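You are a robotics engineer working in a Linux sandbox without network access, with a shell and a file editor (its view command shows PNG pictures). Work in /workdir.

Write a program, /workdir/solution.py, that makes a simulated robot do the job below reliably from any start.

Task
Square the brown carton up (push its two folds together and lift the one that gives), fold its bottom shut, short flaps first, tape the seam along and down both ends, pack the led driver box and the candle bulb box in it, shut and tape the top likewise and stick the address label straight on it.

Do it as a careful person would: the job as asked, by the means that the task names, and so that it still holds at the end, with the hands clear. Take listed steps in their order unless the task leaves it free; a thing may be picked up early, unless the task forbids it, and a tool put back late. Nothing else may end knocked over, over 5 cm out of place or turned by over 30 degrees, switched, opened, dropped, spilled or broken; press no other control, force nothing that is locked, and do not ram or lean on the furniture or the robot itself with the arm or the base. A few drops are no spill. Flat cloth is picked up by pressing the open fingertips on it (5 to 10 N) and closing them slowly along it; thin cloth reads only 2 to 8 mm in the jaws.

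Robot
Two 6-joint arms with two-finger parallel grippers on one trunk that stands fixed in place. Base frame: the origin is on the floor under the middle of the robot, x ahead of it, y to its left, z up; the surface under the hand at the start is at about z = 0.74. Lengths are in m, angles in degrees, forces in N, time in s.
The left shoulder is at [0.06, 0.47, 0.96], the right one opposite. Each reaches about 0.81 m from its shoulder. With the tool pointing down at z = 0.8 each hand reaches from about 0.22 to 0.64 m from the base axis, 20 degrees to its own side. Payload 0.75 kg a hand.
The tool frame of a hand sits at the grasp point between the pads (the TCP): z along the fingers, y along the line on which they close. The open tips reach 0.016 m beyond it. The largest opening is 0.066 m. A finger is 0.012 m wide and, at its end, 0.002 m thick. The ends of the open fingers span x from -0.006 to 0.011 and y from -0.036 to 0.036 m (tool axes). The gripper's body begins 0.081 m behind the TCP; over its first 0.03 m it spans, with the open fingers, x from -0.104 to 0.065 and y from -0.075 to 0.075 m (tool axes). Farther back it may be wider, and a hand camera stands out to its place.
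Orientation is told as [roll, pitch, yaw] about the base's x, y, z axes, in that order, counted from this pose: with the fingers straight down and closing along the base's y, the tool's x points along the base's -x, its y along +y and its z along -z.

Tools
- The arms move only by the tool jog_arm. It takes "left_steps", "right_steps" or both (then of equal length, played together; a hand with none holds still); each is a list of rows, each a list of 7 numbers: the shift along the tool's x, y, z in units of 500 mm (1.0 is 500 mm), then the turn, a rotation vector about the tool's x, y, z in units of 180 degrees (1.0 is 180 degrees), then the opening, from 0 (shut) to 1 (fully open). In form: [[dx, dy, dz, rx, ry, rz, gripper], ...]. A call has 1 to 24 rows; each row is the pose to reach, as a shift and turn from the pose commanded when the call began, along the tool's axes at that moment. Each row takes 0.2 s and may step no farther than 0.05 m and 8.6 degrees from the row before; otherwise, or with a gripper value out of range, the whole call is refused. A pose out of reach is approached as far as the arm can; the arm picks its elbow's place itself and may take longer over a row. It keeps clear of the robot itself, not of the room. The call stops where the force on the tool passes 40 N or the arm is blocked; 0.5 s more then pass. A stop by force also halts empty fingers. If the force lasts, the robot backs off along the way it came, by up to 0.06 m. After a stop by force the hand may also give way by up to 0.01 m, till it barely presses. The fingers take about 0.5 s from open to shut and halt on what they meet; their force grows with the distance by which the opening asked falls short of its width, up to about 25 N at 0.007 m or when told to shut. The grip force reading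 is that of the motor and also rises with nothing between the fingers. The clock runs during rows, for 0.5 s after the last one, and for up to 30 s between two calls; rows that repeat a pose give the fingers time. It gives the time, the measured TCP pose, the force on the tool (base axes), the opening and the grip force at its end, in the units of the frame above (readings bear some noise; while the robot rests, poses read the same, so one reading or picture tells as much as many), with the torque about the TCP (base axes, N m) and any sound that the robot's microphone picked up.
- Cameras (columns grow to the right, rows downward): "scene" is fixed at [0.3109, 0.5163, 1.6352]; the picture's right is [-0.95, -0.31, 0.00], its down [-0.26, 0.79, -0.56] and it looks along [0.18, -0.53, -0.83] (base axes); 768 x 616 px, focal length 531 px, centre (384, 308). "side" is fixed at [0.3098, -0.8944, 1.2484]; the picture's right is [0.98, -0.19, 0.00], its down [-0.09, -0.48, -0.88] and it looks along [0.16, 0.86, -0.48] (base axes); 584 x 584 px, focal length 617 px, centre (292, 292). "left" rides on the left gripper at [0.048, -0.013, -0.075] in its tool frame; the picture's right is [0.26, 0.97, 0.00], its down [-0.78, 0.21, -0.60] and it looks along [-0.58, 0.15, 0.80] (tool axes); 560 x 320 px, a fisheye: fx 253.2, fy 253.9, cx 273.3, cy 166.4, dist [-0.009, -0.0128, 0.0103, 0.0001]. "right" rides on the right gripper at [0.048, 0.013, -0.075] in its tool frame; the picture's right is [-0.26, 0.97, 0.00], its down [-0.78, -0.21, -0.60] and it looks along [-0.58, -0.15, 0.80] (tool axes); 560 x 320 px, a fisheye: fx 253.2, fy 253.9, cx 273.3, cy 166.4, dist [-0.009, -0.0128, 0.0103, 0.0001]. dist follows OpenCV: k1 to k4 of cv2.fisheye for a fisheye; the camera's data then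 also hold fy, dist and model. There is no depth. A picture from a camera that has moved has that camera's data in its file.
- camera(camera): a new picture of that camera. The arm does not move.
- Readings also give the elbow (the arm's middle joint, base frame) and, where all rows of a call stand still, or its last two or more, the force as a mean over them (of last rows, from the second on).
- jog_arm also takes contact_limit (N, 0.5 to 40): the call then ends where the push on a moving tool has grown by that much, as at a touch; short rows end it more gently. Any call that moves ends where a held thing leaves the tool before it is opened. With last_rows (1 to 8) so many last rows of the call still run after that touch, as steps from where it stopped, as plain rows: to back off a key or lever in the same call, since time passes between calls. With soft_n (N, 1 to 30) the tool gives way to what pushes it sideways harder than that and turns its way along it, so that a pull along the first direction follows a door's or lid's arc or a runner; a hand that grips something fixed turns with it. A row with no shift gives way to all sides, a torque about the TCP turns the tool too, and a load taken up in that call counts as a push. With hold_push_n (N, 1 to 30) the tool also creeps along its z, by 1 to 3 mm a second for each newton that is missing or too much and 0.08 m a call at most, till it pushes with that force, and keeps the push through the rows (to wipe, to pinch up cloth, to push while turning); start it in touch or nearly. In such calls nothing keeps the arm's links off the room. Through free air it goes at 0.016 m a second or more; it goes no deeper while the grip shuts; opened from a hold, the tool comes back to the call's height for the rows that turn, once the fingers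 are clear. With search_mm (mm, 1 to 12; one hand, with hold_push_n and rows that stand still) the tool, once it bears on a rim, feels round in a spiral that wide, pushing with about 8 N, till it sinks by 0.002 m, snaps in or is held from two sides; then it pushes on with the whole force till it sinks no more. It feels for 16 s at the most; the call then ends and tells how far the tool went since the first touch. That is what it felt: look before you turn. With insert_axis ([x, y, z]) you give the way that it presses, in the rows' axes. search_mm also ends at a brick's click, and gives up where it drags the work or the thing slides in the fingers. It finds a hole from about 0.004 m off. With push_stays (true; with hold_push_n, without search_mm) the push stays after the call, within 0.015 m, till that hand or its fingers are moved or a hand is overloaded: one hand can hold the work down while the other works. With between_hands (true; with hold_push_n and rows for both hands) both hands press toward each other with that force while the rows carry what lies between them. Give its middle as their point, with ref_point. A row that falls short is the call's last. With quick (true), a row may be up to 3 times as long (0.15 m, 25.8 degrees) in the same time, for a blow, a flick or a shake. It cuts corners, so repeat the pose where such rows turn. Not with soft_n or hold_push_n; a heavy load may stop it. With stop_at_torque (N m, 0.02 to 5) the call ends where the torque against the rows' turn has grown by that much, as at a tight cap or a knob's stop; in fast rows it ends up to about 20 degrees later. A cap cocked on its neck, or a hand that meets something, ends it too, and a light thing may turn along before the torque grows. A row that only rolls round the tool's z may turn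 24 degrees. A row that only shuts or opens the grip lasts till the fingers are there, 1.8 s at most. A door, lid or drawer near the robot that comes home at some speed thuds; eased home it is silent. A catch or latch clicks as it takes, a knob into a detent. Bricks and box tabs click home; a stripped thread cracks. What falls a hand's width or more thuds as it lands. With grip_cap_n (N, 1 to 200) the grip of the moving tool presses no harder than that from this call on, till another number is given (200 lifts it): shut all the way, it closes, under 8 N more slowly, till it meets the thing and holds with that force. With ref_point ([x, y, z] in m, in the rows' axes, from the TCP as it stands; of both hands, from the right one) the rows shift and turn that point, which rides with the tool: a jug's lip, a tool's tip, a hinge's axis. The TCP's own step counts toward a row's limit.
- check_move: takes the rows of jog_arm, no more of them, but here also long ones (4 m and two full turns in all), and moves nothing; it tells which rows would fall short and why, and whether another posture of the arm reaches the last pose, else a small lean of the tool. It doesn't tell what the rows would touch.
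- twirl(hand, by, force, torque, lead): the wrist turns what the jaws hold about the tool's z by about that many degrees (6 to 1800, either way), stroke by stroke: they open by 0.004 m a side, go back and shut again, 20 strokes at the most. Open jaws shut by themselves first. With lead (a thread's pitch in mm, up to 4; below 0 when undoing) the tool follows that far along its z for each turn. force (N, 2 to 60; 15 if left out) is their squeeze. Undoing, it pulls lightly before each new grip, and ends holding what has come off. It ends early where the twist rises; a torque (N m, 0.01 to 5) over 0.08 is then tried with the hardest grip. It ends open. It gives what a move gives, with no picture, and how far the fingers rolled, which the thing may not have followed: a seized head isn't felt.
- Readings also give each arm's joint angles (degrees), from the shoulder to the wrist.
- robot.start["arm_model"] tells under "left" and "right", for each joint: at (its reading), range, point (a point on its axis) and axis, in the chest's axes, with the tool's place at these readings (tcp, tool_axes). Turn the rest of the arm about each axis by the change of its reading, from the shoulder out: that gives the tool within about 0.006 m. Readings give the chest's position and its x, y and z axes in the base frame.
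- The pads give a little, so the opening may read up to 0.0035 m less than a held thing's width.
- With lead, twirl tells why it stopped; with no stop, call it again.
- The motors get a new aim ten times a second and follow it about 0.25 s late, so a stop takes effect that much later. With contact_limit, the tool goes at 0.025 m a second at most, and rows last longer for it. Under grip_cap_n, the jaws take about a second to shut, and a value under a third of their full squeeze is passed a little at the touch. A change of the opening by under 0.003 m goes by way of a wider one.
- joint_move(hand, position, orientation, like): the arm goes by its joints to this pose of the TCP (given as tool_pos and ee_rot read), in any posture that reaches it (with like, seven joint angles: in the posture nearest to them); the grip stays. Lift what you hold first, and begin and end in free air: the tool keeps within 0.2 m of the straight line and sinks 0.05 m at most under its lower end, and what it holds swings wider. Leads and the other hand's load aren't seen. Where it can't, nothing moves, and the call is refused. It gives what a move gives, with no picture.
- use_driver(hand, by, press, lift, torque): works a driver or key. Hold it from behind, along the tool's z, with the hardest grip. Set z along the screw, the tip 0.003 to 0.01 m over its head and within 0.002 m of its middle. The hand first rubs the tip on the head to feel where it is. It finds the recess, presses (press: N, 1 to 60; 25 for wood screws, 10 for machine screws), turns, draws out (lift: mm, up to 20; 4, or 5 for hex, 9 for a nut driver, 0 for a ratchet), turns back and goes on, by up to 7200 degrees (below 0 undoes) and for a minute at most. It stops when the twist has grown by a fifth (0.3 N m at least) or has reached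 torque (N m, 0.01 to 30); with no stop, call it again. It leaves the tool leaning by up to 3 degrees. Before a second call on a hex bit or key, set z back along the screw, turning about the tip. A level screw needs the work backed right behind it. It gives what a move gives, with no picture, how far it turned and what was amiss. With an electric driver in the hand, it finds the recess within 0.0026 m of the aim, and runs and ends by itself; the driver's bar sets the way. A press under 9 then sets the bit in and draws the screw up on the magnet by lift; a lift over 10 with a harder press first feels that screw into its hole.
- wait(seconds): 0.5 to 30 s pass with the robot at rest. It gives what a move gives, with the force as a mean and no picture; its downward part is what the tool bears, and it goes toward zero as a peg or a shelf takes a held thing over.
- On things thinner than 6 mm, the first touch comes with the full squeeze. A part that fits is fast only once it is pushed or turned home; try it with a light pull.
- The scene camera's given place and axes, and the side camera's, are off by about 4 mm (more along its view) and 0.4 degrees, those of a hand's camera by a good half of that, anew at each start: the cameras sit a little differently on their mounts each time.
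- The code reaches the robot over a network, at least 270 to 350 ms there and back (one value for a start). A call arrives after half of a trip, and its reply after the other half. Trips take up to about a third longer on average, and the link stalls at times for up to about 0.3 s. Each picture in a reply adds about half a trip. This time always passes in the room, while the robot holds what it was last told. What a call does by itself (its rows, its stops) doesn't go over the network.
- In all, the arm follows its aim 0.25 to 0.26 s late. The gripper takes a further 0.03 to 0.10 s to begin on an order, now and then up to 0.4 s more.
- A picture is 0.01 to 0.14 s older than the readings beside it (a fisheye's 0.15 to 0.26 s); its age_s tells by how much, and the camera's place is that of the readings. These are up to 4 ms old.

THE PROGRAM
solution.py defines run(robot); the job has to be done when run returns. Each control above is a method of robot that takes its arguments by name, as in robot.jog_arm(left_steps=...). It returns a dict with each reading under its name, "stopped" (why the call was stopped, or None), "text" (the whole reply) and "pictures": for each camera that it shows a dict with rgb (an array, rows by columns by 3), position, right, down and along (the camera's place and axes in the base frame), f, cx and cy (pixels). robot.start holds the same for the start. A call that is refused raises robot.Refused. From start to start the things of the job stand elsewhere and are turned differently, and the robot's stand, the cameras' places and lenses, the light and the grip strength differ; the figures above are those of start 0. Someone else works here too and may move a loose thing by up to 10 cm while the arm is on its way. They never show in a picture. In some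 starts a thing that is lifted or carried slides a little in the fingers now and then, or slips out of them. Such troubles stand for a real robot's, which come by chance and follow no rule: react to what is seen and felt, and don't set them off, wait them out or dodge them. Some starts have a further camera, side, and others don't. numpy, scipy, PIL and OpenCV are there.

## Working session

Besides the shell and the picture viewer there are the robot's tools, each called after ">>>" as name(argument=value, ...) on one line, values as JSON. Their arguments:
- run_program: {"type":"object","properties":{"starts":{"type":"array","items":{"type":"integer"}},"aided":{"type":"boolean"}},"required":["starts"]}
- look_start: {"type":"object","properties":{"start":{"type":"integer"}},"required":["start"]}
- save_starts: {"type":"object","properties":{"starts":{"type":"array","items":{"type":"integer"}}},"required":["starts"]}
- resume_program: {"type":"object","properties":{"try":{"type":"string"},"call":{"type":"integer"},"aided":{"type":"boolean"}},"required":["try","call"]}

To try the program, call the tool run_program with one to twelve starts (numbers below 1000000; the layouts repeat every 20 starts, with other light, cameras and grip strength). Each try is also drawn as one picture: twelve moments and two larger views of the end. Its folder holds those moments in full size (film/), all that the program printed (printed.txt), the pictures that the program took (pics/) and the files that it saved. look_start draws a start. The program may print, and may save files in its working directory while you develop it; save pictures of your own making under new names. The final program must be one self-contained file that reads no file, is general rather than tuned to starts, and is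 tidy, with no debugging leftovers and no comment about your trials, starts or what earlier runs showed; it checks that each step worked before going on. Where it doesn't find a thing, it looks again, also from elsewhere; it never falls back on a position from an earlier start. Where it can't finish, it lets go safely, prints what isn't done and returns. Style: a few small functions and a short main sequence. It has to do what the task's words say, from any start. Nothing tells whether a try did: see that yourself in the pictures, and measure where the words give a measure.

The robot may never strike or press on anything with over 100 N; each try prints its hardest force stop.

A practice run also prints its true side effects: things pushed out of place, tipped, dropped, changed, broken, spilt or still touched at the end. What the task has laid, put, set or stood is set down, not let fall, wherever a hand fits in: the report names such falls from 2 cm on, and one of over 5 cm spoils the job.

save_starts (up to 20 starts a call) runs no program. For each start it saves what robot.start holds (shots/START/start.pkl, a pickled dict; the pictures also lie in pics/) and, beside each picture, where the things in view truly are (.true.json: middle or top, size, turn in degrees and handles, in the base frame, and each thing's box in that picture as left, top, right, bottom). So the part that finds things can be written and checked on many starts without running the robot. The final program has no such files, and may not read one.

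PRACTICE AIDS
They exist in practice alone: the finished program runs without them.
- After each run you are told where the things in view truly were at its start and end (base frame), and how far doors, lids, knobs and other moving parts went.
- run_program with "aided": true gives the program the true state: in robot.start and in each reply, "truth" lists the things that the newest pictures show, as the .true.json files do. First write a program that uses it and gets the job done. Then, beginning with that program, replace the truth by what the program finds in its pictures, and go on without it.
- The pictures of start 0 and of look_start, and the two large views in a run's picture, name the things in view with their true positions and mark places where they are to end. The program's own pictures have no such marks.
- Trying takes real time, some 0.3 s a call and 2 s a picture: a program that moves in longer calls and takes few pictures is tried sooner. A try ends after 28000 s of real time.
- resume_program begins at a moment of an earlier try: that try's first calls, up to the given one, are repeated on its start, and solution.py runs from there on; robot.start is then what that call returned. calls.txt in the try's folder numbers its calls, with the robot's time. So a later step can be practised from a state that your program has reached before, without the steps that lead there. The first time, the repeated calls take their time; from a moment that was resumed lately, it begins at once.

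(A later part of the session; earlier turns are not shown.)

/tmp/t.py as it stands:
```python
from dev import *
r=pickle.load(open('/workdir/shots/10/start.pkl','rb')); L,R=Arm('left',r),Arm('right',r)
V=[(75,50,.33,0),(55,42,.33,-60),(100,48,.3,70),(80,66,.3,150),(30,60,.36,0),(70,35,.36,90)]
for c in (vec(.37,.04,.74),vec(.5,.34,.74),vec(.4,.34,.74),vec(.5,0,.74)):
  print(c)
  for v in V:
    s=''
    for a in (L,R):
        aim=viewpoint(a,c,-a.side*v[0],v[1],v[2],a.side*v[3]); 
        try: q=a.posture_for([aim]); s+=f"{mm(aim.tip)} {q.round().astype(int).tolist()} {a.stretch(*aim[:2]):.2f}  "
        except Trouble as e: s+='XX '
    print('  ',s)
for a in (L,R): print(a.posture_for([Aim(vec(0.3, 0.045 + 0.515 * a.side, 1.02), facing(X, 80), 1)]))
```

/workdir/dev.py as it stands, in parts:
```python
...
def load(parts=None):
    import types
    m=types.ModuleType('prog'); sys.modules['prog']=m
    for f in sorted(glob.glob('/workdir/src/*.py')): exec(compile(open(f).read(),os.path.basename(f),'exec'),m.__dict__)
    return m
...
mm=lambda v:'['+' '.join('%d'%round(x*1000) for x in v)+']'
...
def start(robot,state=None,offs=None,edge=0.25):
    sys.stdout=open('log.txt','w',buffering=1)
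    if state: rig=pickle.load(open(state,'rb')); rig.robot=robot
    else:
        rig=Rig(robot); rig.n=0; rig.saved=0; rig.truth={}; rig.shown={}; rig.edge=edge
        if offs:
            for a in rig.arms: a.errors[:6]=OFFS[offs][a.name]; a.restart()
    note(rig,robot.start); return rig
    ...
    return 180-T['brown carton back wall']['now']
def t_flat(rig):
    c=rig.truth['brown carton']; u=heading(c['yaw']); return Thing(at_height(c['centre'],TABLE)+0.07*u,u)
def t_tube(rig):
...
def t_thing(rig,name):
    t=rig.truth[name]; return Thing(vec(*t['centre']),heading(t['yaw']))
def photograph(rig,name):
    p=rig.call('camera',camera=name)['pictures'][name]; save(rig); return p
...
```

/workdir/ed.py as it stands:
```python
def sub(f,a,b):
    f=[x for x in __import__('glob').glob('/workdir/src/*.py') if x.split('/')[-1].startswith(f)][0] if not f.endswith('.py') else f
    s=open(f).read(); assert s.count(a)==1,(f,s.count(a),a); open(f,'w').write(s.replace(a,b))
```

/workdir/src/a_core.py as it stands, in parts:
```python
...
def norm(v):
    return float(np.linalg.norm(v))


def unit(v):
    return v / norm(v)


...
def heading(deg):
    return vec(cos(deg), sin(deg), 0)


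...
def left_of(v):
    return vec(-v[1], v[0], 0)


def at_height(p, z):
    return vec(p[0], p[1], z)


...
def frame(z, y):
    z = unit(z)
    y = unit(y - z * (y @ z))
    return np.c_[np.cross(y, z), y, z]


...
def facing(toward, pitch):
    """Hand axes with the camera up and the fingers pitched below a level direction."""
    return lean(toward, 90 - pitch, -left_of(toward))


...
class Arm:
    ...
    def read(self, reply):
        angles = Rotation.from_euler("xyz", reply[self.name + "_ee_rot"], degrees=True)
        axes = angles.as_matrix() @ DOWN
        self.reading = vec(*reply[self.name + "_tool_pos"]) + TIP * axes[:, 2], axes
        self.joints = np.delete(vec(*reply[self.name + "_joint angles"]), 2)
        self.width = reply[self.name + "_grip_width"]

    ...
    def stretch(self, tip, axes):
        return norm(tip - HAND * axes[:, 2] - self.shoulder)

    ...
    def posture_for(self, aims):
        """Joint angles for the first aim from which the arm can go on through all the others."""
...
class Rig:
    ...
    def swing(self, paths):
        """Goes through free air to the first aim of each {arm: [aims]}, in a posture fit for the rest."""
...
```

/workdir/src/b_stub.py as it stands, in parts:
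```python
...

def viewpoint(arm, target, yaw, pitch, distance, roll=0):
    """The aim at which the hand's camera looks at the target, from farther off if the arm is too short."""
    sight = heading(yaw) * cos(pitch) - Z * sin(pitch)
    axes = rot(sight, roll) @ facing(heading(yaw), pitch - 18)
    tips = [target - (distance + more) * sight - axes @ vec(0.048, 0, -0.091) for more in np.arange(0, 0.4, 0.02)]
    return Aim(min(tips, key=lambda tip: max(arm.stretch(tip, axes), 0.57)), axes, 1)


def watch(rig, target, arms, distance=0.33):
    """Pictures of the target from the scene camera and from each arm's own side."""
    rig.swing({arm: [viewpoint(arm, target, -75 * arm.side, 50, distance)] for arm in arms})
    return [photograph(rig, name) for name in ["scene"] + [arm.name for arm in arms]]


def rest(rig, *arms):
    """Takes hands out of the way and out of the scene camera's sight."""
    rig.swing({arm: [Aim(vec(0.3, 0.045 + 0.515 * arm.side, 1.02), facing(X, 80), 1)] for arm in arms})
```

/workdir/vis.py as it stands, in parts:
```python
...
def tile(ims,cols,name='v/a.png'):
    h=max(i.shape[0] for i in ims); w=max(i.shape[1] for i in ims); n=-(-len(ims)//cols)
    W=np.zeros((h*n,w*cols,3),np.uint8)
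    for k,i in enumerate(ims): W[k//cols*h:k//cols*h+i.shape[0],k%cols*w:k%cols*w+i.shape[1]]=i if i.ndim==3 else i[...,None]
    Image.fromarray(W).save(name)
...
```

```bash
cd /workdir; echo "PP=$PYTHONPATH"; cp /tmp/t.py t.py; python3 t.py
```

```text
[0.37 0.04 0.74]
   [328 195 904] [24, 1, 143, 100, 42, 44] 0.25  [328 -115 904] [39, 7, 134, 111, 32, 44] 0.29  
   [257 175 886] [75, -2, 154, -122, 39, 21] 0.20  [257 -95 886] [79, 8, 138, -112, 39, 12] 0.27  
   [410 172 884] [20, 33, 90, 50, 79, 3] 0.47  [410 -92 884] [28, 38, 79, 53, 76, 11] 0.50  
   [367 107 928] [44, 24, 80, 12, 75, -11] 0.50  [367 -27 928] [51, 37, 58, 12, 82, -3] 0.56  
   [245 112 955] [81, -5, 129, -62, 40, -85] 0.31  [245 -32 955] [83, 8, 112, -59, 44, -88] 0.39  
   [314 245 888] [10, 6, 139, 75, 59, -36] 0.27  [314 -165 888] [26, 9, 134, 86, 50, -32] 0.29  
[0.5  0.34 0.74]
   [458 495 904] [-30, 24, 106, 56, 80, 49] 0.41  [449 148 950] [52, 48, 52, 41, 30, 131] 0.57  
   [387 475 886] [-33, 1, 149, 90, 53, 85] 0.22  [370 180 913] [73, 52, 52, -56, 38, -60] 0.57  
   [540 472 884] [-14, 60, 38, 37, 118, -4] 0.59  XX 
   [497 407 928] [3, 24, 81, 10, 83, -50] 0.50  XX 
   [375 412 955] [-7, -26, 147, 60, 31, 98] 0.23  XX 
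   [444 545 888] [-33, 34, 90, 44, 95, -35] 0.47  [438 120 900] [47, 52, 54, 59, 44, 24] 0.56  
[0.4  0.34 0.74]
   [358 495 904] [-39, 12, 126, 52, 81, 38] 0.33  [358 185 904] [62, 47, 64, 42, 16, 133] 0.54  
   [287 475 886] [-56, -11, 164, 73, 63, 80] 0.15  [278 193 900] [83, 51, 56, -62, 44, -49] 0.56  
   [440 472 884] [-17, 37, 82, 31, 102, -19] 0.49  XX 
   [397 407 928] [4, 6, 107, 11, 75, -51] 0.41  XX 
   [275 412 955] [-16, -54, 161, 47, 47, 109] 0.16  XX 
   [344 545 888] [-41, 23, 111, 38, 92, -46] 0.39  [344 135 888] [56, 42, 75, 70, 32, 14] 0.52  
[0.5  0.   0.74]
   [458 155 904] [22, 20, 113, 86, 43, 60] 0.38  [458 -155 904] [22, 20, 113, 86, 43, 60] 0.38  
   [387 135 886] [51, 11, 134, -150, 26, 29] 0.29  [387 -135 886] [51, 11, 134, -150, 26, 29] 0.29  
   XX XX 
   XX XX 
   [375 72 955] [61, 8, 111, -55, 28, -106] 0.39  [375 -72 955] [61, 8, 111, -55, 28, -106] 0.39  
   [444 205 888] [12, 24, 108, 70, 61, -22] 0.40  [444 -205 888] [12, 24, 108, 70, 61, -22] 0.40  
[-23.9579 -25.8941 120.3799   4.1604  76.3951 155.3857]
[ -0.     -29.7049 123.0802   0.      76.6247 180.    ]
```

```bash
cd /workdir; python3 - <<'EOF'
import re
s=open('src/b_stub.py').read()
a=s.index('def viewpoint'); b=s.index('def watch')
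s=s[:a]+'''def viewpoint(arm, target, yaw, pitch, distance, roll=0):
    """The aim at which the hand's camera looks at the target, the wrist that far off or as near as it gets."""
    wanted = target - distance * (heading(yaw) * cos(pitch) - Z * sin(pitch)) - arm.shoulder
    wrist = arm.shoulder + unit(wanted) * np.clip(norm(wanted), 0.27, 0.56)
    sight = unit(target - wrist)
    axes = rot(sight, roll) @ frame(sight, -left_of(sight)) @ rot(Y, 8)
    return Aim(wrist + HAND * axes[:, 2], axes, 1)


'''+s[b:].replace('distance=0.33','distance=0.455')
open('src/b_stub.py','w').write(s)
EOF
cat > t.py <<'EOF'
from dev import *
r=pickle.load(open('/workdir/shots/10/start.pkl','rb')); L,R=Arm('left',r),Arm('right',r)
print(facing(X,50-8).round(2),viewpoint(L,vec(.6,.4,.74),0,50,.45).axes.round(2))
V=[(75,50,.46,0),(45,48,.48,-70),(105,48,.45,70),(80,68,.46,130),(20,65,.5,-20),(70,38,.5,80)]
for c in (vec(.37,.04,.74),vec(.5,.34,.74),vec(.4,.34,.74),vec(.5,0,.74)):
  print(c)
  for v in V:
    s=''
    for a in (L,R):
        aim=viewpoint(a,c,-a.side*v[0],v[1],v[2],a.side*v[3]); 
        try: q=a.posture_for([aim]); s+=f"{mm(aim.tip)} {q.round().astype(int).tolist()} {a.stretch(*aim[:2]):.2f}  "
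        except Trouble as e: s+='XX '
    print('  ',s)
EOF
python3 t.py
```

```text
[[ 0.67  0.    0.74]
 [ 0.   -1.    0.  ]
 [ 0.74  0.   -0.67]] [[ 0.67  0.    0.74]
 [ 0.   -1.    0.  ]
 [ 0.74  0.   -0.67]]
[0.37 0.04 0.74]
   [335 171 948] [32, -6, 131, 65, 34, 87] 0.30  [335 -91 948] [44, 3, 121, 61, 26, 99] 0.35  
   [272 175 948] [68, -16, 138, -53, 29, -43] 0.27  [269 -101 945] [74, -3, 126, -58, 32, -34] 0.32  
   [382 193 923] [20, 19, 101, 48, 73, 2] 0.43  [382 -113 923] [29, 24, 92, 49, 69, 10] 0.46  
   [328 145 961] [43, 7, 100, 17, 65, 6] 0.43  [328 -65 961] [51, 18, 84, 15, 67, 15] 0.49  
   [284 82 1011] [73, 4, 98, -31, 63, -96] 0.44  [284 -2 1011] [76, 19, 77, -30, 70, -97] 0.51  
   [297 229 934] [19, -9, 138, 64, 51, -5] 0.27  [279 -147 923] [39, -5, 138, 83, 33, -6] 0.27  
[0.5  0.34 0.74]
   [465 471 948] [-23, 14, 104, 49, 77, 63] 0.42  [433 151 956] [55, 45, 56, 30, 26, 144] 0.56  
   [399 481 945] [-25, -14, 138, 58, 46, 144] 0.27  [378 153 948] [70, 44, 56, -39, 39, -64] 0.56  
   [512 493 923] [-17, 43, 59, 33, 109, -13] 0.55  [444 103 929] [45, 48, 56, 57, 47, 38] 0.56  
   [458 445 961] [-6, 12, 92, 17, 81, -40] 0.46  [385 124 945] [57, 41, 56, 18, 44, 29] 0.56  
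   [414 382 1011] [13, -19, 123, 1, 44, -167] 0.34  [352 162 995] [72, 40, 56, -37, 39, -115] 0.56  
   [396 539 920] [-38, 18, 109, 46, 87, -29] 0.40  [396 141 920] [55, 43, 64, 44, 29, 50] 0.54  
[0.4  0.34 0.74]
   [365 471 948] [-31, 0, 124, 47, 78, 55] 0.33  [353 182 951] [63, 44, 56, 17, 29, 159] 0.56  
   [317 502 982] [-41, -26, 138, 45, 69, 141] 0.27  [291 170 946] [79, 44, 56, -42, 47, -57] 0.56  
   [412 493 923] [-21, 25, 92, 30, 99, -24] 0.46  [375 131 926] [51, 47, 56, 53, 50, 41] 0.56  
   [358 445 961] [-7, -6, 115, 17, 77, -43] 0.37  [312 144 945] [64, 40, 56, 15, 48, 33] 0.56  
   [314 382 1011] [22, -40, 136, -5, 51, -155] 0.28  [277 178 992] [79, 39, 56, -37, 44, -112] 0.56  
   [296 539 920] [-49, 7, 126, 39, 89, -39] 0.33  [296 141 920] [65, 33, 82, 47, 16, 52] 0.49  
[0.5  0.   0.74]
   [465 131 948] [27, 16, 101, 57, 41, 95] 0.43  [465 -131 948] [27, 16, 101, 57, 41, 95] 0.43  
   [399 141 945] [49, 2, 120, -38, 17, -71] 0.35  [399 -141 945] [49, 2, 120, -38, 17, -71] 0.35  
   [512 153 923] [19, 45, 56, 45, 87, 15] 0.56  [512 -153 923] [19, 45, 56, 45, 87, 15] 0.56  
   [458 105 961] [36, 32, 61, 16, 79, 3] 0.55  [458 -105 961] [36, 32, 61, 16, 79, 3] 0.55  
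   [414 42 1011] [59, 22, 73, -25, 63, -114] 0.52  [414 -42 1011] [59, 22, 73, -25, 63, -114] 0.52  
   [396 199 920] [18, 8, 125, 76, 47, -11] 0.33  [396 -199 920] [18, 8, 125, 76, 47, -11] 0.33  
```

```bash
cd /workdir; python3 - <<'EOF'
from ed import sub
sub('b','facing(X, 80), 1)','facing(-arm.side * Y, 80), 1)')
EOF
cat > exp.py <<'EOF'
def main(robot):
    rig=start(robot); D=[]
    def shot(cam,tag):
        p=photograph(rig,cam); a={'left':rig.left,'right':rig.right}.get(cam)
        D.append(dict(tag=tag,cam=cam,pic=p,joints=a and a.joints,truth=dict(rig.truth),seen=list(rig.tr)))
    rest(rig,*rig.arms); shot('scene','scene')
    V=[(75,50,.46,0),(45,48,.48,-70),(105,48,.45,70),(80,68,.46,130),(20,65,.5,-20),(70,38,.5,80)]
    c=t_flat(rig).centre
    for a in rig.arms:
        for v in V:
            rig.swing({a:[viewpoint(a,c,-a.side*v[0],v[1],v[2],a.side*v[3])]}); shot(a.name,'flat')
        if a is rig.left: rest(rig,a)
    a=rig.right
    for n in rig.truth:
        if n.endswith(' box'):
            b=t_thing(rig,n); rig.swing({a:[viewpoint(a,b.centre,60,62,0.43)]}); shot('right',n)
    b=t_thing(rig,'address label'); rig.swing({a:[viewpoint(a,b.centre,50,55,0.42)]}); shot('right','label')
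    b=t_thing(rig,'blue tape gun'); rig.swing({a:[viewpoint(a,b.centre,0,62,0.43,180)]}); shot('right','gun')
    shot('scene','scene2')
    pickle.dump(D,open('D.pkl','wb'))
EOF
python3 dry.py v; python3 -c "
import json
print([t['name'] for t in json.load(open('shots/10/pics/000_scene.true.json'))['things']])"
```

```text
  swing main l[-28, -16, 112, 9, 89, 61] r[-9, -22, 117, 10, 86, 80]
  swing <module> l[16, 3, 121, 61, 46, 81]
  swing <module> l[43, -16, 138, -24, 15, -89]
  swing <module> l[10, 29, 84, 44, 84, 1]
  swing <module> l[30, 12, 92, 18, 70, -6]
  swing <module> l[58, 1, 102, -27, 55, -110]
  swing <module> l[1, -3, 138, 69, 58, -20]
  swing main l[-28, -16, 112, 9, 89, 61]
  swing <module> r[42, 18, 99, 52, 31, 109]
  swing <module> r[65, 10, 109, -49, 28, -50]
  swing <module> r[30, 43, 60, 46, 78, 22]
  swing <module> r[48, 35, 56, 15, 76, 16]
  swing <module> r[69, 33, 56, -27, 71, -109]
  swing <module> r[38, 7, 125, 86, 33, -8]
  swing <module> r[-3, -33, 138, 34, 66, 100]
  swing <module> r[-3, -7, 122, 40, 55, 96]
  swing <module> r[-3, 12, 94, 43, 53, 107] Traceback (most recent call last):
  File "/workdir/dry.py", line 78, in <module>
    try: DRY=1; exec(src,globals()); main(F); err='ok'
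                                     ~~~~^^^
  File "<string>", line 18, in main
  File "/workdir/dev.py", line 91, in t_thing
    t=rig.truth[name]; return Thing(vec(*t['centre']),heading(t['yaw']))
      ~~~~~~~~~^^^^^^
KeyError: 'blue tape gun'
 396 rows
['brown carton', 'led driver box', 'brown carton inside', 'candle bulb box', 'address label', 'brown carton left bottom flap', 'brown carton left wall', 'brown carton front bottom flap', 'brown carton left top flap', 'brown carton front top flap', 'label feeder', 'brown carton back wall', 'brown carton back bottom flap', 'brown carton back top flap', 'brown carton right bottom flap', 'brown carton right top flap']
```

```bash
cd /workdir; python3 - <<'EOF'
from ed import sub
sub('exp.py',"b=t_thing(rig,'blue tape gun');","b=t_thing(rig,'blue tape gun') if 'blue tape gun' in rig.truth else b._replace(centre=b.centre+vec(0.05,-0.2,-0.04));")
EOF
python3 dry.py
```

```text
 ok 426 rows
```

>>> run_program(starts=[0,1,2,3,4,5,6,7,8,9], aided=true)

```text
start 0: the program ran to its end; ended at 110 s after 40 calls; force stops 0; side effects: none; picture: runs/077_start0/film.png
truly, at the start (base frame, m): brown carton middle [0.434, 0.126, 0.742], turned 52.0 degrees; led driver box middle [0.457, -0.406, 0.76], turned 112.0 degrees; brown carton inside top [0.469, 0.098, 0.813], turned 52.0 degrees; candle bulb box middle [0.475, -0.092, 0.76], turned 158.0 degrees; address label middle [0.589, -0.224, 0.815], turned -106.0 degrees; brown carton left top flap middle [0.351, 0.153, 0.748], turned to 0.0 degrees (shut 90.0, open 0.0); brown carton left wall middle [0.416, 0.102, 0.748], turned to 2.0 degrees (shut 90.0, open 0.0); brown carton front top flap middle [0.367, 0.179, 0.742], turned to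 0.0 degrees (shut 90.0, open 0.0); brown carton left bottom flap middle [0.481, 0.051, 0.748], turned to 0.0 degrees (shut 90.0, open 0.0); label feeder middle [0.613, -0.231, 0.777], turned -106.0 degrees; brown carton front bottom flap middle [0.502, 0.072, 0.742], turned to 0.0 degrees (shut 90.0, open 0.0); brown carton back top flap middle [0.453, 0.289, 0.751], turned to 0.0 degrees (shut 90.0, open 0.0); brown carton back wall middle [0.521, 0.236, 0.751], turned to 178.0 degrees (shut 90.0, open 0.0); brown carton back bottom flap middle [0.589, 0.182, 0.751], turned to 0.0 degrees (shut 90.0, open 0.0)
truly, at the end (base frame, m): brown carton middle [0.434, 0.126, 0.742], turned 52.0 degrees; led driver box middle [0.457, -0.406, 0.76], turned 112.0 degrees; brown carton inside top [0.469, 0.098, 0.813], turned 52.0 degrees; candle bulb box middle [0.475, -0.092, 0.76], turned 158.0 degrees; address label middle [0.589, -0.224, 0.815], turned -106.0 degrees; red banana plug middle [0.569, -0.56, 0.746], turned 0.0 degrees; red banana plug middle [0.611, -0.56, 0.746], turned 0.0 degrees; red patch lead middle [0.59, -0.673, 0.742]; label feeder middle [0.613, -0.231, 0.777], turned -106.0 degrees; blue banana plug middle [0.659, -0.67, 0.746], turned 0.0 degrees; blue tape gun middle [0.74, -0.448, 0.769], turned -2.0 degrees; blue banana plug middle [0.701, -0.67, 0.746], turned 0.0 degrees; brown carton back top flap middle [0.453, 0.289, 0.751], turned to 0.0 degrees (shut 90.0, open 0.0); yellow banana plug middle [0.569, -0.81, 0.746], turned 0.0 degrees
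truly, parts that move: brown carton left top flap turns from 90 (shut) to 0 (open) degrees: 0 at the start, 0 to 0 on the way, 0 at the end; brown carton left wall turns from 90 (shut) to 0 (open) degrees: 2 at the start, 2 to 2 on the way, 2 at the end; brown carton front top flap turns from 90 (shut) to 0 (open) degrees: 0 at the start, 0 to 0 on the way, 0 at the end; brown carton left bottom flap turns from 90 (shut) to 0 (open) degrees: 0 at the start, 0 to 0 on the way, 0 at the end; brown carton front bottom flap turns from 90 (shut) to 0 (open) degrees: 0 at the start, 0 to 0 on the way, 0 at the end; brown carton back top flap turns from 90 (shut) to 0 (open) degrees: 0 at the start, 0 to 0 on the way, 0 at the end; brown carton back wall turns from 90 (shut) to 0 (open) degrees: 178 at the start, 178 to 178 on the way, 178 at the end; brown carton back bottom flap turns from 90 (shut) to 0 (open) degrees: 0 at the start, 0 to 0 on the way, 0 at the end

start 1: the program ran to its end; ended at 114 s after 42 calls; force stops 0; side effects: none; picture: runs/077_start1/film.png
truly, at the start (base frame, m): brown carton middle [0.372, 0.15, 0.742], turned 44.0 degrees; led driver box middle [0.319, -0.298, 0.76], turned -125.0 degrees; brown carton inside top [0.403, 0.118, 0.813], turned 44.0 degrees; candle bulb box middle [0.474, -0.255, 0.76], turned 111.0 degrees; address label middle [0.612, -0.301, 0.815], turned -93.0 degrees; brown carton left bottom flap middle [0.408, 0.07, 0.748], turned to 0.0 degrees (shut 90.0, open 0.0); brown carton left wall middle [0.351, 0.129, 0.748], turned to 2.0 degrees (shut 90.0, open 0.0); brown carton front bottom flap middle [0.432, 0.088, 0.742], turned to 0.0 degrees (shut 90.0, open 0.0); brown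 carton left top flap middle [0.293, 0.189, 0.748], turned to 0.0 degrees (shut 90.0, open 0.0); brown carton front top flap middle [0.313, 0.213, 0.742], turned to 0.0 degrees (shut 90.0, open 0.0); brown carton back bottom flap middle [0.533, 0.185, 0.751], turned to 0.0 degrees (shut 90.0, open 0.0); brown carton back wall middle [0.473, 0.247, 0.751], turned to 178.0 degrees (shut 90.0, open 0.0); brown carton back top flap middle [0.413, 0.309, 0.751], turned to 0.0 degrees (shut 90.0, open 0.0)
truly, at the end (base frame, m): brown carton middle [0.372, 0.15, 0.742], turned 44.0 degrees; led driver box middle [0.319, -0.298, 0.76], turned -125.0 degrees; brown carton inside top [0.403, 0.118, 0.813], turned 44.0 degrees; candle bulb box middle [0.474, -0.255, 0.76], turned 111.0 degrees; address label middle [0.612, -0.301, 0.815], turned -93.0 degrees; label feeder middle [0.638, -0.302, 0.777], turned -93.0 degrees; red banana plug middle [0.469, -0.611, 0.746], turned 0.0 degrees; red banana plug middle [0.511, -0.611, 0.746], turned 0.0 degrees; blue tape gun middle [0.71, -0.464, 0.769], turned -7.0 degrees; brown carton back top flap middle [0.413, 0.309, 0.751], turned to 0.0 degrees (shut 90.0, open 0.0)
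truly, parts that move: brown carton left bottom flap turns from 90 (shut) to 0 (open) degrees: 0 at the start, 0 to 0 on the way, 0 at the end; brown carton left wall turns from 90 (shut) to 0 (open) degrees: 2 at the start, 2 to 2 on the way, 2 at the end; brown carton front bottom flap turns from 90 (shut) to 0 (open) degrees: 0 at the start, 0 to 0 on the way, 0 at the end; brown carton left top flap turns from 90 (shut) to 0 (open) degrees: 0 at the start, 0 to 0 on the way, 0 at the end; brown carton front top flap turns from 90 (shut) to 0 (open) degrees: 0 at the start, 0 to 0 on the way, 0 at the end; brown carton back bottom flap turns from 90 (shut) to 0 (open) degrees: 0 at the start, 0 to 0 on the way, 0 at the end; brown carton back wall turns from 90 (shut) to 0 (open) degrees: 178 at the start, 178 to 178 on the way, 178 at the end; brown carton back top flap turns from 90 (shut) to 0 (open) degrees: 0 at the start, 0 to 0 on the way, 0 at the end

start 2: the program ran to its end; ended at 8 s after 4 calls; force stops 0; side effects: none; picture: runs/077_start2/film.png
truly, at the start (base frame, m): led driver box middle [0.365, -0.377, 0.76], turned 51.0 degrees; brown carton inside top [0.494, 0.124, 0.813], turned -155.0 degrees; candle bulb box middle [0.402, -0.179, 0.76], turned -106.0 degrees; address label middle [0.527, -0.281, 0.815], turned -105.0 degrees; label feeder middle [0.552, -0.288, 0.777], turned -105.0 degrees; brown carton back bottom flap middle [0.349, 0.103, 0.751], turned to 0.0 degrees (shut 90.0, open 0.0); brown carton right bottom flap middle [0.324, 0.087, 0.744], turned to -0.0 degrees (shut 90.0, open 0.0); brown carton back wall middle [0.386, 0.025, 0.751], turned to 178.0 degrees (shut 90.0, open 0.0);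 brown carton right top flap middle [0.393, -0.062, 0.744], turned to -0.0 degrees (shut 90.0, open 0.0); brown carton back top flap middle [0.422, -0.053, 0.751], turned to 0.0 degrees (shut 90.0, open 0.0); brown carton front bottom flap middle [0.476, 0.162, 0.742], turned to 0.0 degrees (shut 90.0, open 0.0); brown carton left bottom flap middle [0.505, 0.171, 0.748], turned to 0.0 degrees (shut 90.0, open 0.0); brown carton left wall middle [0.54, 0.097, 0.748], turned to 2.0 degrees (shut 90.0, open 0.0); brown carton front top flap middle [0.549, 0.006, 0.742], turned to 0.0 degrees (shut 90.0, open 0.0); red banana plug middle [0.519, -0.661, 0.746], turned 0.0 degrees; brown carton left top flap middle [0.575, 0.022, 0.748], turned to 0.0 degrees (shut 90.0, open 0.0)
truly, at the end (base frame, m): led driver box middle [0.365, -0.377, 0.76], turned 51.0 degrees; brown carton inside top [0.494, 0.124, 0.813], turned -155.0 degrees; candle bulb box middle [0.402, -0.179, 0.76], turned -106.0 degrees; address label middle [0.527, -0.281, 0.815], turned -105.0 degrees; label feeder middle [0.552, -0.288, 0.777], turned -105.0 degrees; red banana plug middle [0.519, -0.661, 0.746], turned 0.0 degrees; red banana plug middle [0.561, -0.661, 0.746], turned 0.0 degrees
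truly, parts that move: brown carton back bottom flap turns from 90 (shut) to 0 (open) degrees: 0 at the start, 0 to 0 on the way, 0 at the end; brown carton right bottom flap turns from 90 (shut) to 0 (open) degrees: -0 at the start, -0 to -0 on the way, -0 at the end; brown carton back wall turns from 90 (shut) to 0 (open) degrees: 178 at the start, 178 to 178 on the way, 178 at the end; brown carton right top flap turns from 90 (shut) to 0 (open) degrees: -0 at the start, -0 to -0 on the way, -0 at the end; brown carton back top flap turns from 90 (shut) to 0 (open) degrees: 0 at the start, 0 to 0 on the way, 0 at the end; brown carton front bottom flap turns from 90 (shut) to 0 (open) degrees: 0 at the start, 0 to 0 on the way, 0 at the end; brown carton left bottom flap turns from 90 (shut) to 0 (open) degrees: 0 at the start, 0 to 0 on the way, 0 at the end; brown carton left wall turns from 90 (shut) to 0 (open) degrees: 2 at the start, 2 to 2 on the way, 2 at the end

start 3: the program ran to its end; ended at 8 s after 4 calls; force stops 0; side effects: none; picture: runs/077_start3/film.png
truly, at the start (base frame, m): led driver box middle [0.353, -0.243, 0.76], turned 100.0 degrees; brown carton inside top [0.486, 0.002, 0.813], turned 173.0 degrees; candle bulb box middle [0.475, -0.274, 0.76], turned -54.0 degrees; address label middle [0.6, -0.233, 0.815], turned -93.0 degrees; label feeder middle [0.626, -0.234, 0.777], turned -93.0 degrees; brown carton back wall middle [0.342, -0.026, 0.751], turned to 178.0 degrees (shut 90.0, open 0.0); brown carton back bottom flap middle [0.352, 0.06, 0.751], turned to 0.0 degrees (shut 90.0, open 0.0); brown carton front top flap middle [0.471, -0.128, 0.742], turned to 0.0 degrees (shut 90.0, open 0.0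); brown carton left top flap middle [0.501, -0.127, 0.748], turned to 0.0 degrees (shut 90.0, open 0.0); blue tape gun middle [0.615, -0.45, 0.769], turned -1.0 degrees; brown carton back top flap middle [0.332, -0.112, 0.751], turned to 0.0 degrees (shut 90.0, open 0.0); brown carton right top flap middle [0.302, -0.104, 0.744], turned to -0.0 degrees (shut 90.0, open 0.0); red banana plug middle [0.519, -0.561, 0.746], turned 0.0 degrees; red banana plug middle [0.561, -0.561, 0.746], turned 0.0 degrees; brown carton front bottom flap middle [0.49, 0.044, 0.742], turned to 0.0 degrees (shut 90.0, open 0.0); brown carton left wall middle [0.51, -0.045, 0.748], turned to 2.0 degrees (shut 90.0, open 0.0)
truly, at the end (base frame, m): led driver box middle [0.353, -0.243, 0.76], turned 100.0 degrees; brown carton inside top [0.486, 0.002, 0.813], turned 173.0 degrees; candle bulb box middle [0.475, -0.274, 0.76], turned -54.0 degrees; address label middle [0.6, -0.233, 0.815], turned -93.0 degrees; red banana plug middle [0.519, -0.561, 0.746], turned 0.0 degrees; red banana plug middle [0.561, -0.561, 0.746], turned 0.0 degrees; red patch lead middle [0.54, -0.673, 0.742]; blue tape gun middle [0.615, -0.45, 0.769], turned -1.0 degrees
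truly, parts that move: brown carton back wall turns from 90 (shut) to 0 (open) degrees: 178 at the start, 178 to 178 on the way, 178 at the end; brown carton back bottom flap turns from 90 (shut) to 0 (open) degrees: 0 at the start, 0 to 0 on the way, 0 at the end; brown carton front top flap turns from 90 (shut) to 0 (open) degrees: 0 at the start, 0 to 0 on the way, 0 at the end; brown carton left top flap turns from 90 (shut) to 0 (open) degrees: 0 at the start, 0 to 0 on the way, 0 at the end; brown carton back top flap turns from 90 (shut) to 0 (open) degrees: 0 at the start, 0 to 0 on the way, 0 at the end; brown carton right top flap turns from 90 (shut) to 0 (open) degrees: -0 at the start, -0 to -0 on the way, -0 at the end; brown carton front bottom flap turns from 90 (shut) to 0 (open) degrees: 0 at the start, 0 to 0 on the way, 0 at the end; brown carton left wall turns from 90 (shut) to 0 (open) degrees: 2 at the start, 2 to 2 on the way, 2 at the end

start 4: the program ran to its end; ended at 120 s after 48 calls; force stops 0; side effects: none; picture: runs/077_start4/film.png
truly, at the start (base frame, m): brown carton middle [0.454, 0.242, 0.742], turned -23.0 degrees; led driver box middle [0.339, -0.249, 0.76], turned 137.0 degrees; brown carton inside top [0.437, 0.201, 0.813], turned -23.0 degrees; candle bulb box middle [0.468, -0.105, 0.76], turned -86.0 degrees; address label middle [0.588, -0.107, 0.815], turned -117.0 degrees; brown carton left bottom flap middle [0.394, 0.178, 0.748], turned to 0.0 degrees (shut 90.0, open 0.0); brown carton front bottom flap middle [0.42, 0.162, 0.742], turned to 0.0 degrees (shut 90.0, open 0.0); brown carton left wall middle [0.427, 0.254, 0.748], turned to 2.0 degrees (shut 90.0, open 0.0); brown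 carton back bottom flap middle [0.549, 0.107, 0.751], turned to 0.0 degrees (shut 90.0, open 0.0); label feeder middle [0.611, -0.119, 0.777], turned -117.0 degrees; brown carton left top flap middle [0.459, 0.329, 0.748], turned to 0.0 degrees (shut 90.0, open 0.0); brown carton right bottom flap middle [0.578, 0.099, 0.744], turned to -0.0 degrees (shut 90.0, open 0.0); brown carton front top flap middle [0.488, 0.321, 0.742], turned to 0.0 degrees (shut 90.0, open 0.0); brown carton back wall middle [0.583, 0.187, 0.751], turned to 178.0 degrees (shut 90.0, open 0.0); brown carton back top flap middle [0.617, 0.266, 0.751], turned to 0.0 degrees (shut 90.0, open 0.0); blue tape gun middle [0.613, -0.334, 0.769], turned 5.0 degrees
truly, at the end (base frame, m): brown carton middle [0.454, 0.242, 0.742], turned -23.0 degrees; led driver box middle [0.339, -0.249, 0.76], turned 137.0 degrees; brown carton inside top [0.437, 0.201, 0.813], turned -23.0 degrees; candle bulb box middle [0.468, -0.105, 0.76], turned -86.0 degrees; address label middle [0.588, -0.107, 0.815], turned -117.0 degrees; blue tape gun middle [0.613, -0.334, 0.769], turned 5.0 degrees; red banana plug middle [0.519, -0.461, 0.746], turned 0.0 degrees; red banana plug middle [0.561, -0.461, 0.746], turned 0.0 degrees; label feeder middle [0.611, -0.119, 0.777], turned -117.0 degrees; red patch lead middle [0.54, -0.573, 0.742]; blue banana plug middle [0.609, -0.571, 0.746], turned 0.0 degrees; blue banana plug middle [0.651, -0.571, 0.746], turned 0.0 degrees; brown carton left top flap middle [0.459, 0.329, 0.748], turned to 0.0 degrees (shut 90.0, open 0.0); yellow banana plug middle [0.519, -0.711, 0.746], turned 0.0 degrees; blue patch lead middle [0.63, -0.683, 0.742]; yellow banana plug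 middle [0.561, -0.711, 0.746], turned 0.0 degrees
truly, parts that move: brown carton left bottom flap turns from 90 (shut) to 0 (open) degrees: 0 at the start, 0 to 0 on the way, 0 at the end; brown carton front bottom flap turns from 90 (shut) to 0 (open) degrees: 0 at the start, 0 to 0 on the way, 0 at the end; brown carton left wall turns from 90 (shut) to 0 (open) degrees: 2 at the start, 2 to 2 on the way, 2 at the end; brown carton back bottom flap turns from 90 (shut) to 0 (open) degrees: 0 at the start, 0 to 0 on the way, 0 at the end; brown carton left top flap turns from 90 (shut) to 0 (open) degrees: 0 at the start, 0 to 0 on the way, 0 at the end; brown carton right bottom flap turns from 90 (shut) to 0 (open) degrees: -0 at the start, -0 to -0 on the way, -0 at the end; brown carton front top flap turns from 90 (shut) to 0 (open) degrees: 0 at the start, 0 to 0 on the way, 0 at the end; brown carton back wall turns from 90 (shut) to 0 (open) degrees: 178 at the start, 178 to 178 on the way, 178 at the end

start 5: the program ran to its end; ended at 101 s after 38 calls; force stops 0; side effects: none; picture: runs/077_start5/film.png
truly, at the start (base frame, m): brown carton middle [0.459, 0.046, 0.742], turned 133.0 degrees; led driver box middle [0.444, -0.235, 0.76], turned -57.0 degrees; brown carton inside top [0.491, 0.076, 0.813], turned 133.0 degrees; candle bulb box middle [0.585, -0.188, 0.76], turned -118.0 degrees; address label middle [0.568, -0.345, 0.815], turned -96.0 degrees; brown carton back top flap middle [0.3, 0.089, 0.751], turned to 0.0 degrees (shut 90.0, open 0.0); brown carton back wall middle [0.363, 0.148, 0.751], turned to 178.0 degrees (shut 90.0, open 0.0); brown carton right top flap middle [0.283, 0.114, 0.744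], turned to -0.0 degrees (shut 90.0, open 0.0); brown carton front top flap middle [0.396, -0.013, 0.742], turned to 0.0 degrees (shut 90.0, open 0.0); brown carton left top flap middle [0.419, -0.032, 0.748], turned to 0.0 degrees (shut 90.0, open 0.0); brown carton back bottom flap middle [0.427, 0.207, 0.751], turned to 0.0 degrees (shut 90.0, open 0.0); brown carton left wall middle [0.479, 0.024, 0.748], turned to 2.0 degrees (shut 90.0, open 0.0); brown carton front bottom flap middle [0.522, 0.105, 0.742], turned to 0.0 degrees (shut 90.0, open 0.0); brown carton left bottom flap middle [0.54, 0.08, 0.748], turned to 0.0 degrees (shut 90.0, open 0.0); label feeder middle [0.593, -0.348, 0.777], turned -96.0 degrees
truly, at the end (base frame, m): brown carton middle [0.459, 0.046, 0.742], turned 133.0 degrees; led driver box middle [0.444, -0.235, 0.76], turned -57.0 degrees; brown carton inside top [0.491, 0.076, 0.813], turned 133.0 degrees; candle bulb box middle [0.585, -0.188, 0.76], turned -118.0 degrees; address label middle [0.568, -0.345, 0.815], turned -96.0 degrees; label feeder middle [0.593, -0.348, 0.777], turned -96.0 degrees; brown carton left top flap middle [0.419, -0.032, 0.748], turned to 0.0 degrees (shut 90.0, open 0.0); brown carton front top flap middle [0.396, -0.013, 0.742], turned to 0.0 degrees (shut 90.0, open 0.0); brown carton left wall middle [0.479, 0.024, 0.748], turned to 2.0 degrees (shut 90.0, open 0.0); blue tape gun middle [0.665, -0.523, 0.769], turned 2.0 degrees; red banana plug middle [0.469, -0.66, 0.746], turned 0.0 degrees; red banana plug middle [0.511, -0.66, 0.746], turned 0.0 degrees
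truly, parts that move: brown carton back top flap turns from 90 (shut) to 0 (open) degrees: 0 at the start, 0 to 0 on the way, 0 at the end; brown carton back wall turns from 90 (shut) to 0 (open) degrees: 178 at the start, 178 to 178 on the way, 178 at the end; brown carton right top flap turns from 90 (shut) to 0 (open) degrees: -0 at the start, -0 to -0 on the way, -0 at the end; brown carton front top flap turns from 90 (shut) to 0 (open) degrees: 0 at the start, 0 to 0 on the way, 0 at the end; brown carton left top flap turns from 90 (shut) to 0 (open) degrees: 0 at the start, 0 to 0 on the way, 0 at the end; brown carton back bottom flap turns from 90 (shut) to 0 (open) degrees: 0 at the start, 0 to 0 on the way, 0 at the end; brown carton left wall turns from 90 (shut) to 0 (open) degrees: 2 at the start, 2 to 2 on the way, 2 at the end; brown carton front bottom flap turns from 90 (shut) to 0 (open) degrees: 0 at the start, 0 to 0 on the way, 0 at the end

start 6: the program ran to its end; ended at 100 s after 39 calls; force stops 0; side effects: none; picture: runs/077_start6/film.png
truly, at the start (base frame, m): brown carton middle [0.417, 0.242, 0.742], turned 19.0 degrees; led driver box middle [0.565, -0.047, 0.76], turned -178.0 degrees; brown carton inside top [0.431, 0.2, 0.813], turned 19.0 degrees; candle bulb box middle [0.393, -0.165, 0.76], turned -57.0 degrees; address label middle [0.565, -0.196, 0.815], turned -97.0 degrees; brown carton left wall middle [0.388, 0.233, 0.748], turned to 2.0 degrees (shut 90.0, open 0.0); brown carton left bottom flap middle [0.414, 0.155, 0.748], turned to 0.0 degrees (shut 90.0, open 0.0); brown carton left top flap middle [0.362, 0.311, 0.748], turned to 0.0 degrees (shut 90.0, open 0.0); brown carton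 front bottom flap middle [0.444, 0.16, 0.742], turned to 0.0 degrees (shut 90.0, open 0.0); brown carton front top flap middle [0.389, 0.324, 0.742], turned to 0.0 degrees (shut 90.0, open 0.0); brown carton back wall middle [0.549, 0.287, 0.751], turned to 178.0 degrees (shut 90.0, open 0.0); brown carton back bottom flap middle [0.577, 0.205, 0.751], turned to 0.0 degrees (shut 90.0, open 0.0); brown carton back top flap middle [0.522, 0.369, 0.751], turned to 0.0 degrees (shut 90.0, open 0.0); label feeder middle [0.591, -0.199, 0.777], turned -97.0 degrees; brown carton right bottom flap middle [0.604, 0.218, 0.744], turned to -0.0 degrees (shut 90.0, open 0.0)
truly, at the end (base frame, m): brown carton middle [0.417, 0.242, 0.742], turned 19.0 degrees; led driver box middle [0.565, -0.047, 0.76], turned -178.0 degrees; brown carton inside top [0.431, 0.2, 0.813], turned 19.0 degrees; candle bulb box middle [0.393, -0.165, 0.76], turned -57.0 degrees; address label middle [0.565, -0.196, 0.815], turned -97.0 degrees; label feeder middle [0.591, -0.199, 0.777], turned -97.0 degrees; blue tape gun middle [0.622, -0.375, 0.769], turned -11.0 degrees; brown carton left bottom flap middle [0.414, 0.155, 0.748], turned to 0.0 degrees (shut 90.0, open 0.0); brown carton front bottom flap middle [0.444, 0.16, 0.742], turned to 0.0 degrees (shut 90.0, open 0.0); carton leaflet middle [0.828, 0.067, 0.873], turned -80.0 degrees; brown carton left top flap middle [0.362, 0.311, 0.748], turned to 0.0 degrees (shut 90.0, open 0.0); brown carton front top flap middle [0.389, 0.324, 0.742], turned to 0.0 degrees (shut 90.0, open 0.0); brown carton back bottom flap middle [0.577, 0.205, 0.751], turned to 0.0 degrees (shut 90.0, open 0.0); brown carton back top flap middle [0.522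, 0.369, 0.751], turned to 0.0 degrees (shut 90.0, open 0.0); brown carton right bottom flap middle [0.604, 0.218, 0.744], turned to -0.0 degrees (shut 90.0, open 0.0); brown carton left wall middle [0.388, 0.233, 0.748], turned to 2.0 degrees (shut 90.0, open 0.0)
truly, parts that move: brown carton left wall turns from 90 (shut) to 0 (open) degrees: 2 at the start, 2 to 2 on the way, 2 at the end; brown carton left bottom flap turns from 90 (shut) to 0 (open) degrees: 0 at the start, 0 to 0 on the way, 0 at the end; brown carton left top flap turns from 90 (shut) to 0 (open) degrees: 0 at the start, 0 to 0 on the way, 0 at the end; brown carton front bottom flap turns from 90 (shut) to 0 (open) degrees: 0 at the start, 0 to 0 on the way, 0 at the end; brown carton front top flap turns from 90 (shut) to 0 (open) degrees: 0 at the start, 0 to 0 on the way, 0 at the end; brown carton back wall turns from 90 (shut) to 0 (open) degrees: 178 at the start, 178 to 178 on the way, 178 at the end; brown carton back bottom flap turns from 90 (shut) to 0 (open) degrees: 0 at the start, 0 to 0 on the way, 0 at the end; brown carton back top flap turns from 90 (shut) to 0 (open) degrees: 0 at the start, 0 to 0 on the way, 0 at the end

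start 7: the program ran to its end; ended at 126 s after 48 calls; force stops 0; side effects: none; picture: runs/077_start7/film.png
truly, at the start (base frame, m): brown carton middle [0.469, 0.086, 0.742], turned 64.0 degrees; led driver box middle [0.358, -0.269, 0.76], turned -91.0 degrees; brown carton inside top [0.509, 0.067, 0.813], turned 64.0 degrees; candle bulb box middle [0.304, -0.112, 0.76], turned 104.0 degrees; address label middle [0.614, -0.154, 0.815], turned -95.0 degrees; brown carton left top flap middle [0.382, 0.096, 0.748], turned to 0.0 degrees (shut 90.0, open 0.0); brown carton front top flap middle [0.392, 0.124, 0.742], turned to 0.0 degrees (shut 90.0, open 0.0); brown carton left wall middle [0.456, 0.059, 0.748], turned to 2.0 degrees (shut 90.0, open 0.0); brown carton back top flap middle [0.454, 0.25, 0.751], turned to 0.0 degrees (shut 90.0, open 0.0); brown carton left bottom flap middle [0.53, 0.023, 0.748], turned to 0.0 degrees (shut 90.0, open 0.0); brown carton front bottom flap middle [0.547, 0.048, 0.742], turned to 0.0 degrees (shut 90.0, open 0.0); brown carton back wall middle [0.531, 0.212, 0.751], turned to 178.0 degrees (shut 90.0, open 0.0); brown carton right top flap middle [0.471, 0.275, 0.744], turned to -0.0 degrees (shut 90.0, open 0.0); brown carton right wall middle [0.545, 0.239, 0.744], turned to 2.0 degrees (shut 90.0, open 0.0); label feeder middle [0.64, -0.156, 0.777], turned -95.0 degrees; brown carton back bottom flap middle [0.609, 0.174, 0.751], turned to 0.0 degrees (shut 90.0, open 0.0)
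truly, at the end (base frame, m): brown carton middle [0.469, 0.086, 0.742], turned 64.0 degrees; led driver box middle [0.358, -0.269, 0.76], turned -91.0 degrees; brown carton inside top [0.509, 0.067, 0.813], turned 64.0 degrees; candle bulb box middle [0.304, -0.112, 0.76], turned 104.0 degrees; address label middle [0.614, -0.154, 0.815], turned -95.0 degrees; blue tape gun middle [0.771, -0.424, 0.769], turned -25.0 degrees; red banana plug middle [0.561, -0.561, 0.746], turned 0.0 degrees; red banana plug middle [0.519, -0.561, 0.746], turned 0.0 degrees; label feeder middle [0.64, -0.156, 0.777], turned -95.0 degrees; blue banana plug middle [0.651, -0.671, 0.746], turned 0.0 degrees; blue banana plug middle [0.609, -0.671, 0.746], turned 0.0 degrees; red patch lead middle [0.54, -0.673, 0.742]; blue patch lead middle [0.63, -0.783, 0.742]; brown carton right top flap middle [0.471, 0.275, 0.744], turned to -0.0 degrees (shut 90.0, open 0.0)
truly, parts that move: brown carton left top flap turns from 90 (shut) to 0 (open) degrees: 0 at the start, 0 to 0 on the way, 0 at the end; brown carton front top flap turns from 90 (shut) to 0 (open) degrees: 0 at the start, 0 to 0 on the way, 0 at the end; brown carton left wall turns from 90 (shut) to 0 (open) degrees: 2 at the start, 2 to 2 on the way, 2 at the end; brown carton back top flap turns from 90 (shut) to 0 (open) degrees: 0 at the start, 0 to 0 on the way, 0 at the end; brown carton left bottom flap turns from 90 (shut) to 0 (open) degrees: 0 at the start, 0 to 0 on the way, 0 at the end; brown carton front bottom flap turns from 90 (shut) to 0 (open) degrees: 0 at the start, 0 to 0 on the way, 0 at the end; brown carton back wall turns from 90 (shut) to 0 (open) degrees: 178 at the start, 178 to 178 on the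 way, 178 at the end; brown carton right top flap turns from 90 (shut) to 0 (open) degrees: -0 at the start, -0 to -0 on the way, -0 at the end

start 8: the program ran to its end; ended at 8 s after 4 calls; force stops 0; side effects: none; picture: runs/077_start8/film.png
truly, at the start (base frame, m): led driver box middle [0.332, -0.424, 0.76], turned 95.0 degrees; brown carton inside top [0.428, 0.086, 0.813], turned -101.0 degrees; candle bulb box middle [0.425, -0.349, 0.76], turned 80.0 degrees; address label middle [0.576, -0.324, 0.815], turned -79.0 degrees; brown carton back bottom flap middle [0.36, -0.043, 0.751], turned to 0.0 degrees (shut 90.0, open 0.0); brown carton right bottom flap middle [0.358, -0.073, 0.744], turned to -0.0 degrees (shut 90.0, open 0.0); brown carton back wall middle [0.445, -0.059, 0.751], turned to 178.0 degrees (shut 90.0, open 0.0); brown carton front bottom flap middle [0.387, 0.094, 0.742], turned to 0.0 degrees (shut 90.0, open 0.0); brown carton left bottom flap middle [0.396, 0.123, 0.748], turned to 0.0 degrees (shut 90.0, open 0.0); brown carton left wall middle [0.477, 0.107, 0.748], turned to 2.0 degrees (shut 90.0, open 0.0); brown carton back top flap middle [0.53, -0.076, 0.751], turned to 0.0 degrees (shut 90.0, open 0.0); brown carton front top flap middle [0.556, 0.061, 0.742], turned to 0.0 degrees (shut 90.0, open 0.0); brown carton left top flap middle [0.558, 0.092, 0.748], turned to 0.0 degrees (shut 90.0, open 0.0); label feeder middle [0.601, -0.319, 0.777], turned -79.0 degrees
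truly, at the end (base frame, m): led driver box middle [0.332, -0.424, 0.76], turned 95.0 degrees; brown carton inside top [0.428, 0.086, 0.813], turned -101.0 degrees; candle bulb box middle [0.425, -0.349, 0.76], turned 80.0 degrees; address label middle [0.576, -0.324, 0.815], turned -79.0 degrees; red banana plug middle [0.519, -0.661, 0.746], turned 0.0 degrees; label feeder middle [0.601, -0.319, 0.777], turned -79.0 degrees; red banana plug middle [0.561, -0.661, 0.746], turned 0.0 degrees; blue tape gun middle [0.621, -0.516, 0.769], turned -4.0 degrees
truly, parts that move: brown carton back bottom flap turns from 90 (shut) to 0 (open) degrees: 0 at the start, 0 to 0 on the way, 0 at the end; brown carton right bottom flap turns from 90 (shut) to 0 (open) degrees: -0 at the start, -0 to -0 on the way, -0 at the end; brown carton back wall turns from 90 (shut) to 0 (open) degrees: 178 at the start, 178 to 178 on the way, 178 at the end; brown carton front bottom flap turns from 90 (shut) to 0 (open) degrees: 0 at the start, 0 to 0 on the way, 0 at the end; brown carton left bottom flap turns from 90 (shut) to 0 (open) degrees: 0 at the start, 0 to 0 on the way, 0 at the end; brown carton left wall turns from 90 (shut) to 0 (open) degrees: 2 at the start, 2 to 2 on the way, 2 at the end; brown carton back top flap turns from 90 (shut) to 0 (open) degrees: 0 at the start, 0 to 0 on the way, 0 at the end; brown carton front top flap turns from 90 (shut) to 0 (open) degrees: 0 at the start, 0 to 0 on the way, 0 at the end

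start 9: the program ran to its end; ended at 7 s after 4 calls; force stops 0; side effects: none; picture: runs/077_start9/film.png
truly, at the start (base frame, m): led driver box middle [0.503, -0.119, 0.76], turned 82.0 degrees; brown carton inside top [0.493, 0.16, 0.813], turned 144.0 degrees; candle bulb box middle [0.388, -0.267, 0.76], turned 111.0 degrees; address label middle [0.607, -0.171, 0.815], turned -110.0 degrees; brown carton back wall middle [0.353, 0.206, 0.751], turned to 178.0 degrees (shut 90.0, open 0.0); brown carton back top flap middle [0.303, 0.136, 0.751], turned to 0.0 degrees (shut 90.0, open 0.0); brown carton right wall middle [0.329, 0.224, 0.744], turned to 2.0 degrees (shut 90.0, open 0.0); brown carton back bottom flap middle [0.404, 0.276, 0.751], turned to 0.0 degrees (shut 90.0, open 0.0); brown carton right top flap middle [0.281, 0.157, 0.744], turned to -0.0 degrees (shut 90.0, open 0.0); brown carton left wall middle [0.491, 0.106, 0.748], turned to 2.0 degrees (shut 90.0, open 0.0); brown carton front top flap middle [0.416, 0.054, 0.742], turned to 0.0 degrees (shut 90.0, open 0.0); brown carton right bottom flap middle [0.377, 0.291, 0.744], turned to -0.0 degrees (shut 90.0, open 0.0); brown carton left top flap middle [0.443, 0.04, 0.748], turned to 0.0 degrees (shut 90.0, open 0.0); brown carton front bottom flap middle [0.517, 0.194, 0.742], turned to 0.0 degrees (shut 90.0, open 0.0); brown carton left bottom flap middle [0.539, 0.173, 0.748], turned to 0.0 degrees (shut 90.0, open 0.0); yellow banana plug middle [0.519, -0.811, 0.746], turned 0.0 degrees
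truly, at the end (base frame, m): led driver box middle [0.503, -0.119, 0.76], turned 82.0 degrees; brown carton inside top [0.493, 0.16, 0.813], turned 144.0 degrees; candle bulb box middle [0.388, -0.267, 0.76], turned 111.0 degrees; address label middle [0.607, -0.171, 0.815], turned -110.0 degrees; red banana plug middle [0.519, -0.561, 0.746], turned 0.0 degrees; red banana plug middle [0.561, -0.561, 0.746], turned 0.0 degrees; brown carton right bottom flap middle [0.377, 0.291, 0.744], turned to -0.0 degrees (shut 90.0, open 0.0); brown carton back bottom flap middle [0.404, 0.276, 0.751], turned to 0.0 degrees (shut 90.0, open 0.0); red patch lead middle [0.54, -0.673, 0.742]; blue tape gun middle [0.611, -0.35, 0.769], turned 0.0 degrees
truly, parts that move: brown carton back wall turns from 90 (shut) to 0 (open) degrees: 178 at the start, 178 to 178 on the way, 178 at the end; brown carton back top flap turns from 90 (shut) to 0 (open) degrees: 0 at the start, 0 to 0 on the way, 0 at the end; brown carton right wall turns from 90 (shut) to 0 (open) degrees: 2 at the start, 2 to 2 on the way, 2 at the end; brown carton back bottom flap turns from 90 (shut) to 0 (open) degrees: 0 at the start, 0 to 0 on the way, 0 at the end; brown carton right top flap turns from 90 (shut) to 0 (open) degrees: -0 at the start, -0 to -0 on the way, -0 at the end; brown carton left wall turns from 90 (shut) to 0 (open) degrees: 2 at the start, 2 to 2 on the way, 2 at the end; brown carton front top flap turns from 90 (shut) to 0 (open) degrees: 0 at the start, 0 to 0 on the way, 0 at the end; brown carton right bottom flap turns from 90 (shut) to 0 (open) degrees: -0 at the start, -0 to -0 on the way, -0 at the end
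```

```bash
cd /workdir; python3 - <<'EOF'
from ed import sub
sub('dev.py',"c=rig.truth['brown carton']; u=heading(c['yaw']); return Thing(at_height(c['centre'],TABLE)+0.07*u,u)","return flat_of(rig.truth)")
sub('dev.py',"def t_flat(rig):","""def flat_of(T):
    c=T['brown carton inside']; u=heading(c['yaw']); return Thing(at_height(c.get('centre') or c['top'],TABLE)+0.0445*left_of(u)+0.07*u,u)
def t_flat(rig):""")
from vis import *
D=pickle.load(open('runs/077_start7/D.pkl','rb'))
print(D[0]['truth']['brown carton inside'], D[0]['truth']['brown carton'])
print([d['tag'] for d in D])
tile([cv2.resize(np.asarray(d['pic']['rgb']),(420,240),interpolation=cv2.INTER_AREA) for d in D[1:17]],4)
EOF
```

```text
{'name': 'brown carton inside', 'top': [0.509, 0.067, 0.813], 'size': [0.188, 0.128], 'yaw': 64.0} {'name': 'brown carton', 'centre': [0.469, 0.086, 0.742], 'size': [0.2, 0.101, 0.004], 'yaw': 64.0, 'tilt': 0, 'foot_top_z': [0.74, 0.743]}
['scene', 'flat', 'flat', 'flat', 'flat', 'flat', 'flat', 'flat', 'flat', 'flat', 'flat', 'flat', 'flat', 'led driver box', 'candle bulb box', 'label', 'gun', 'scene2']
```

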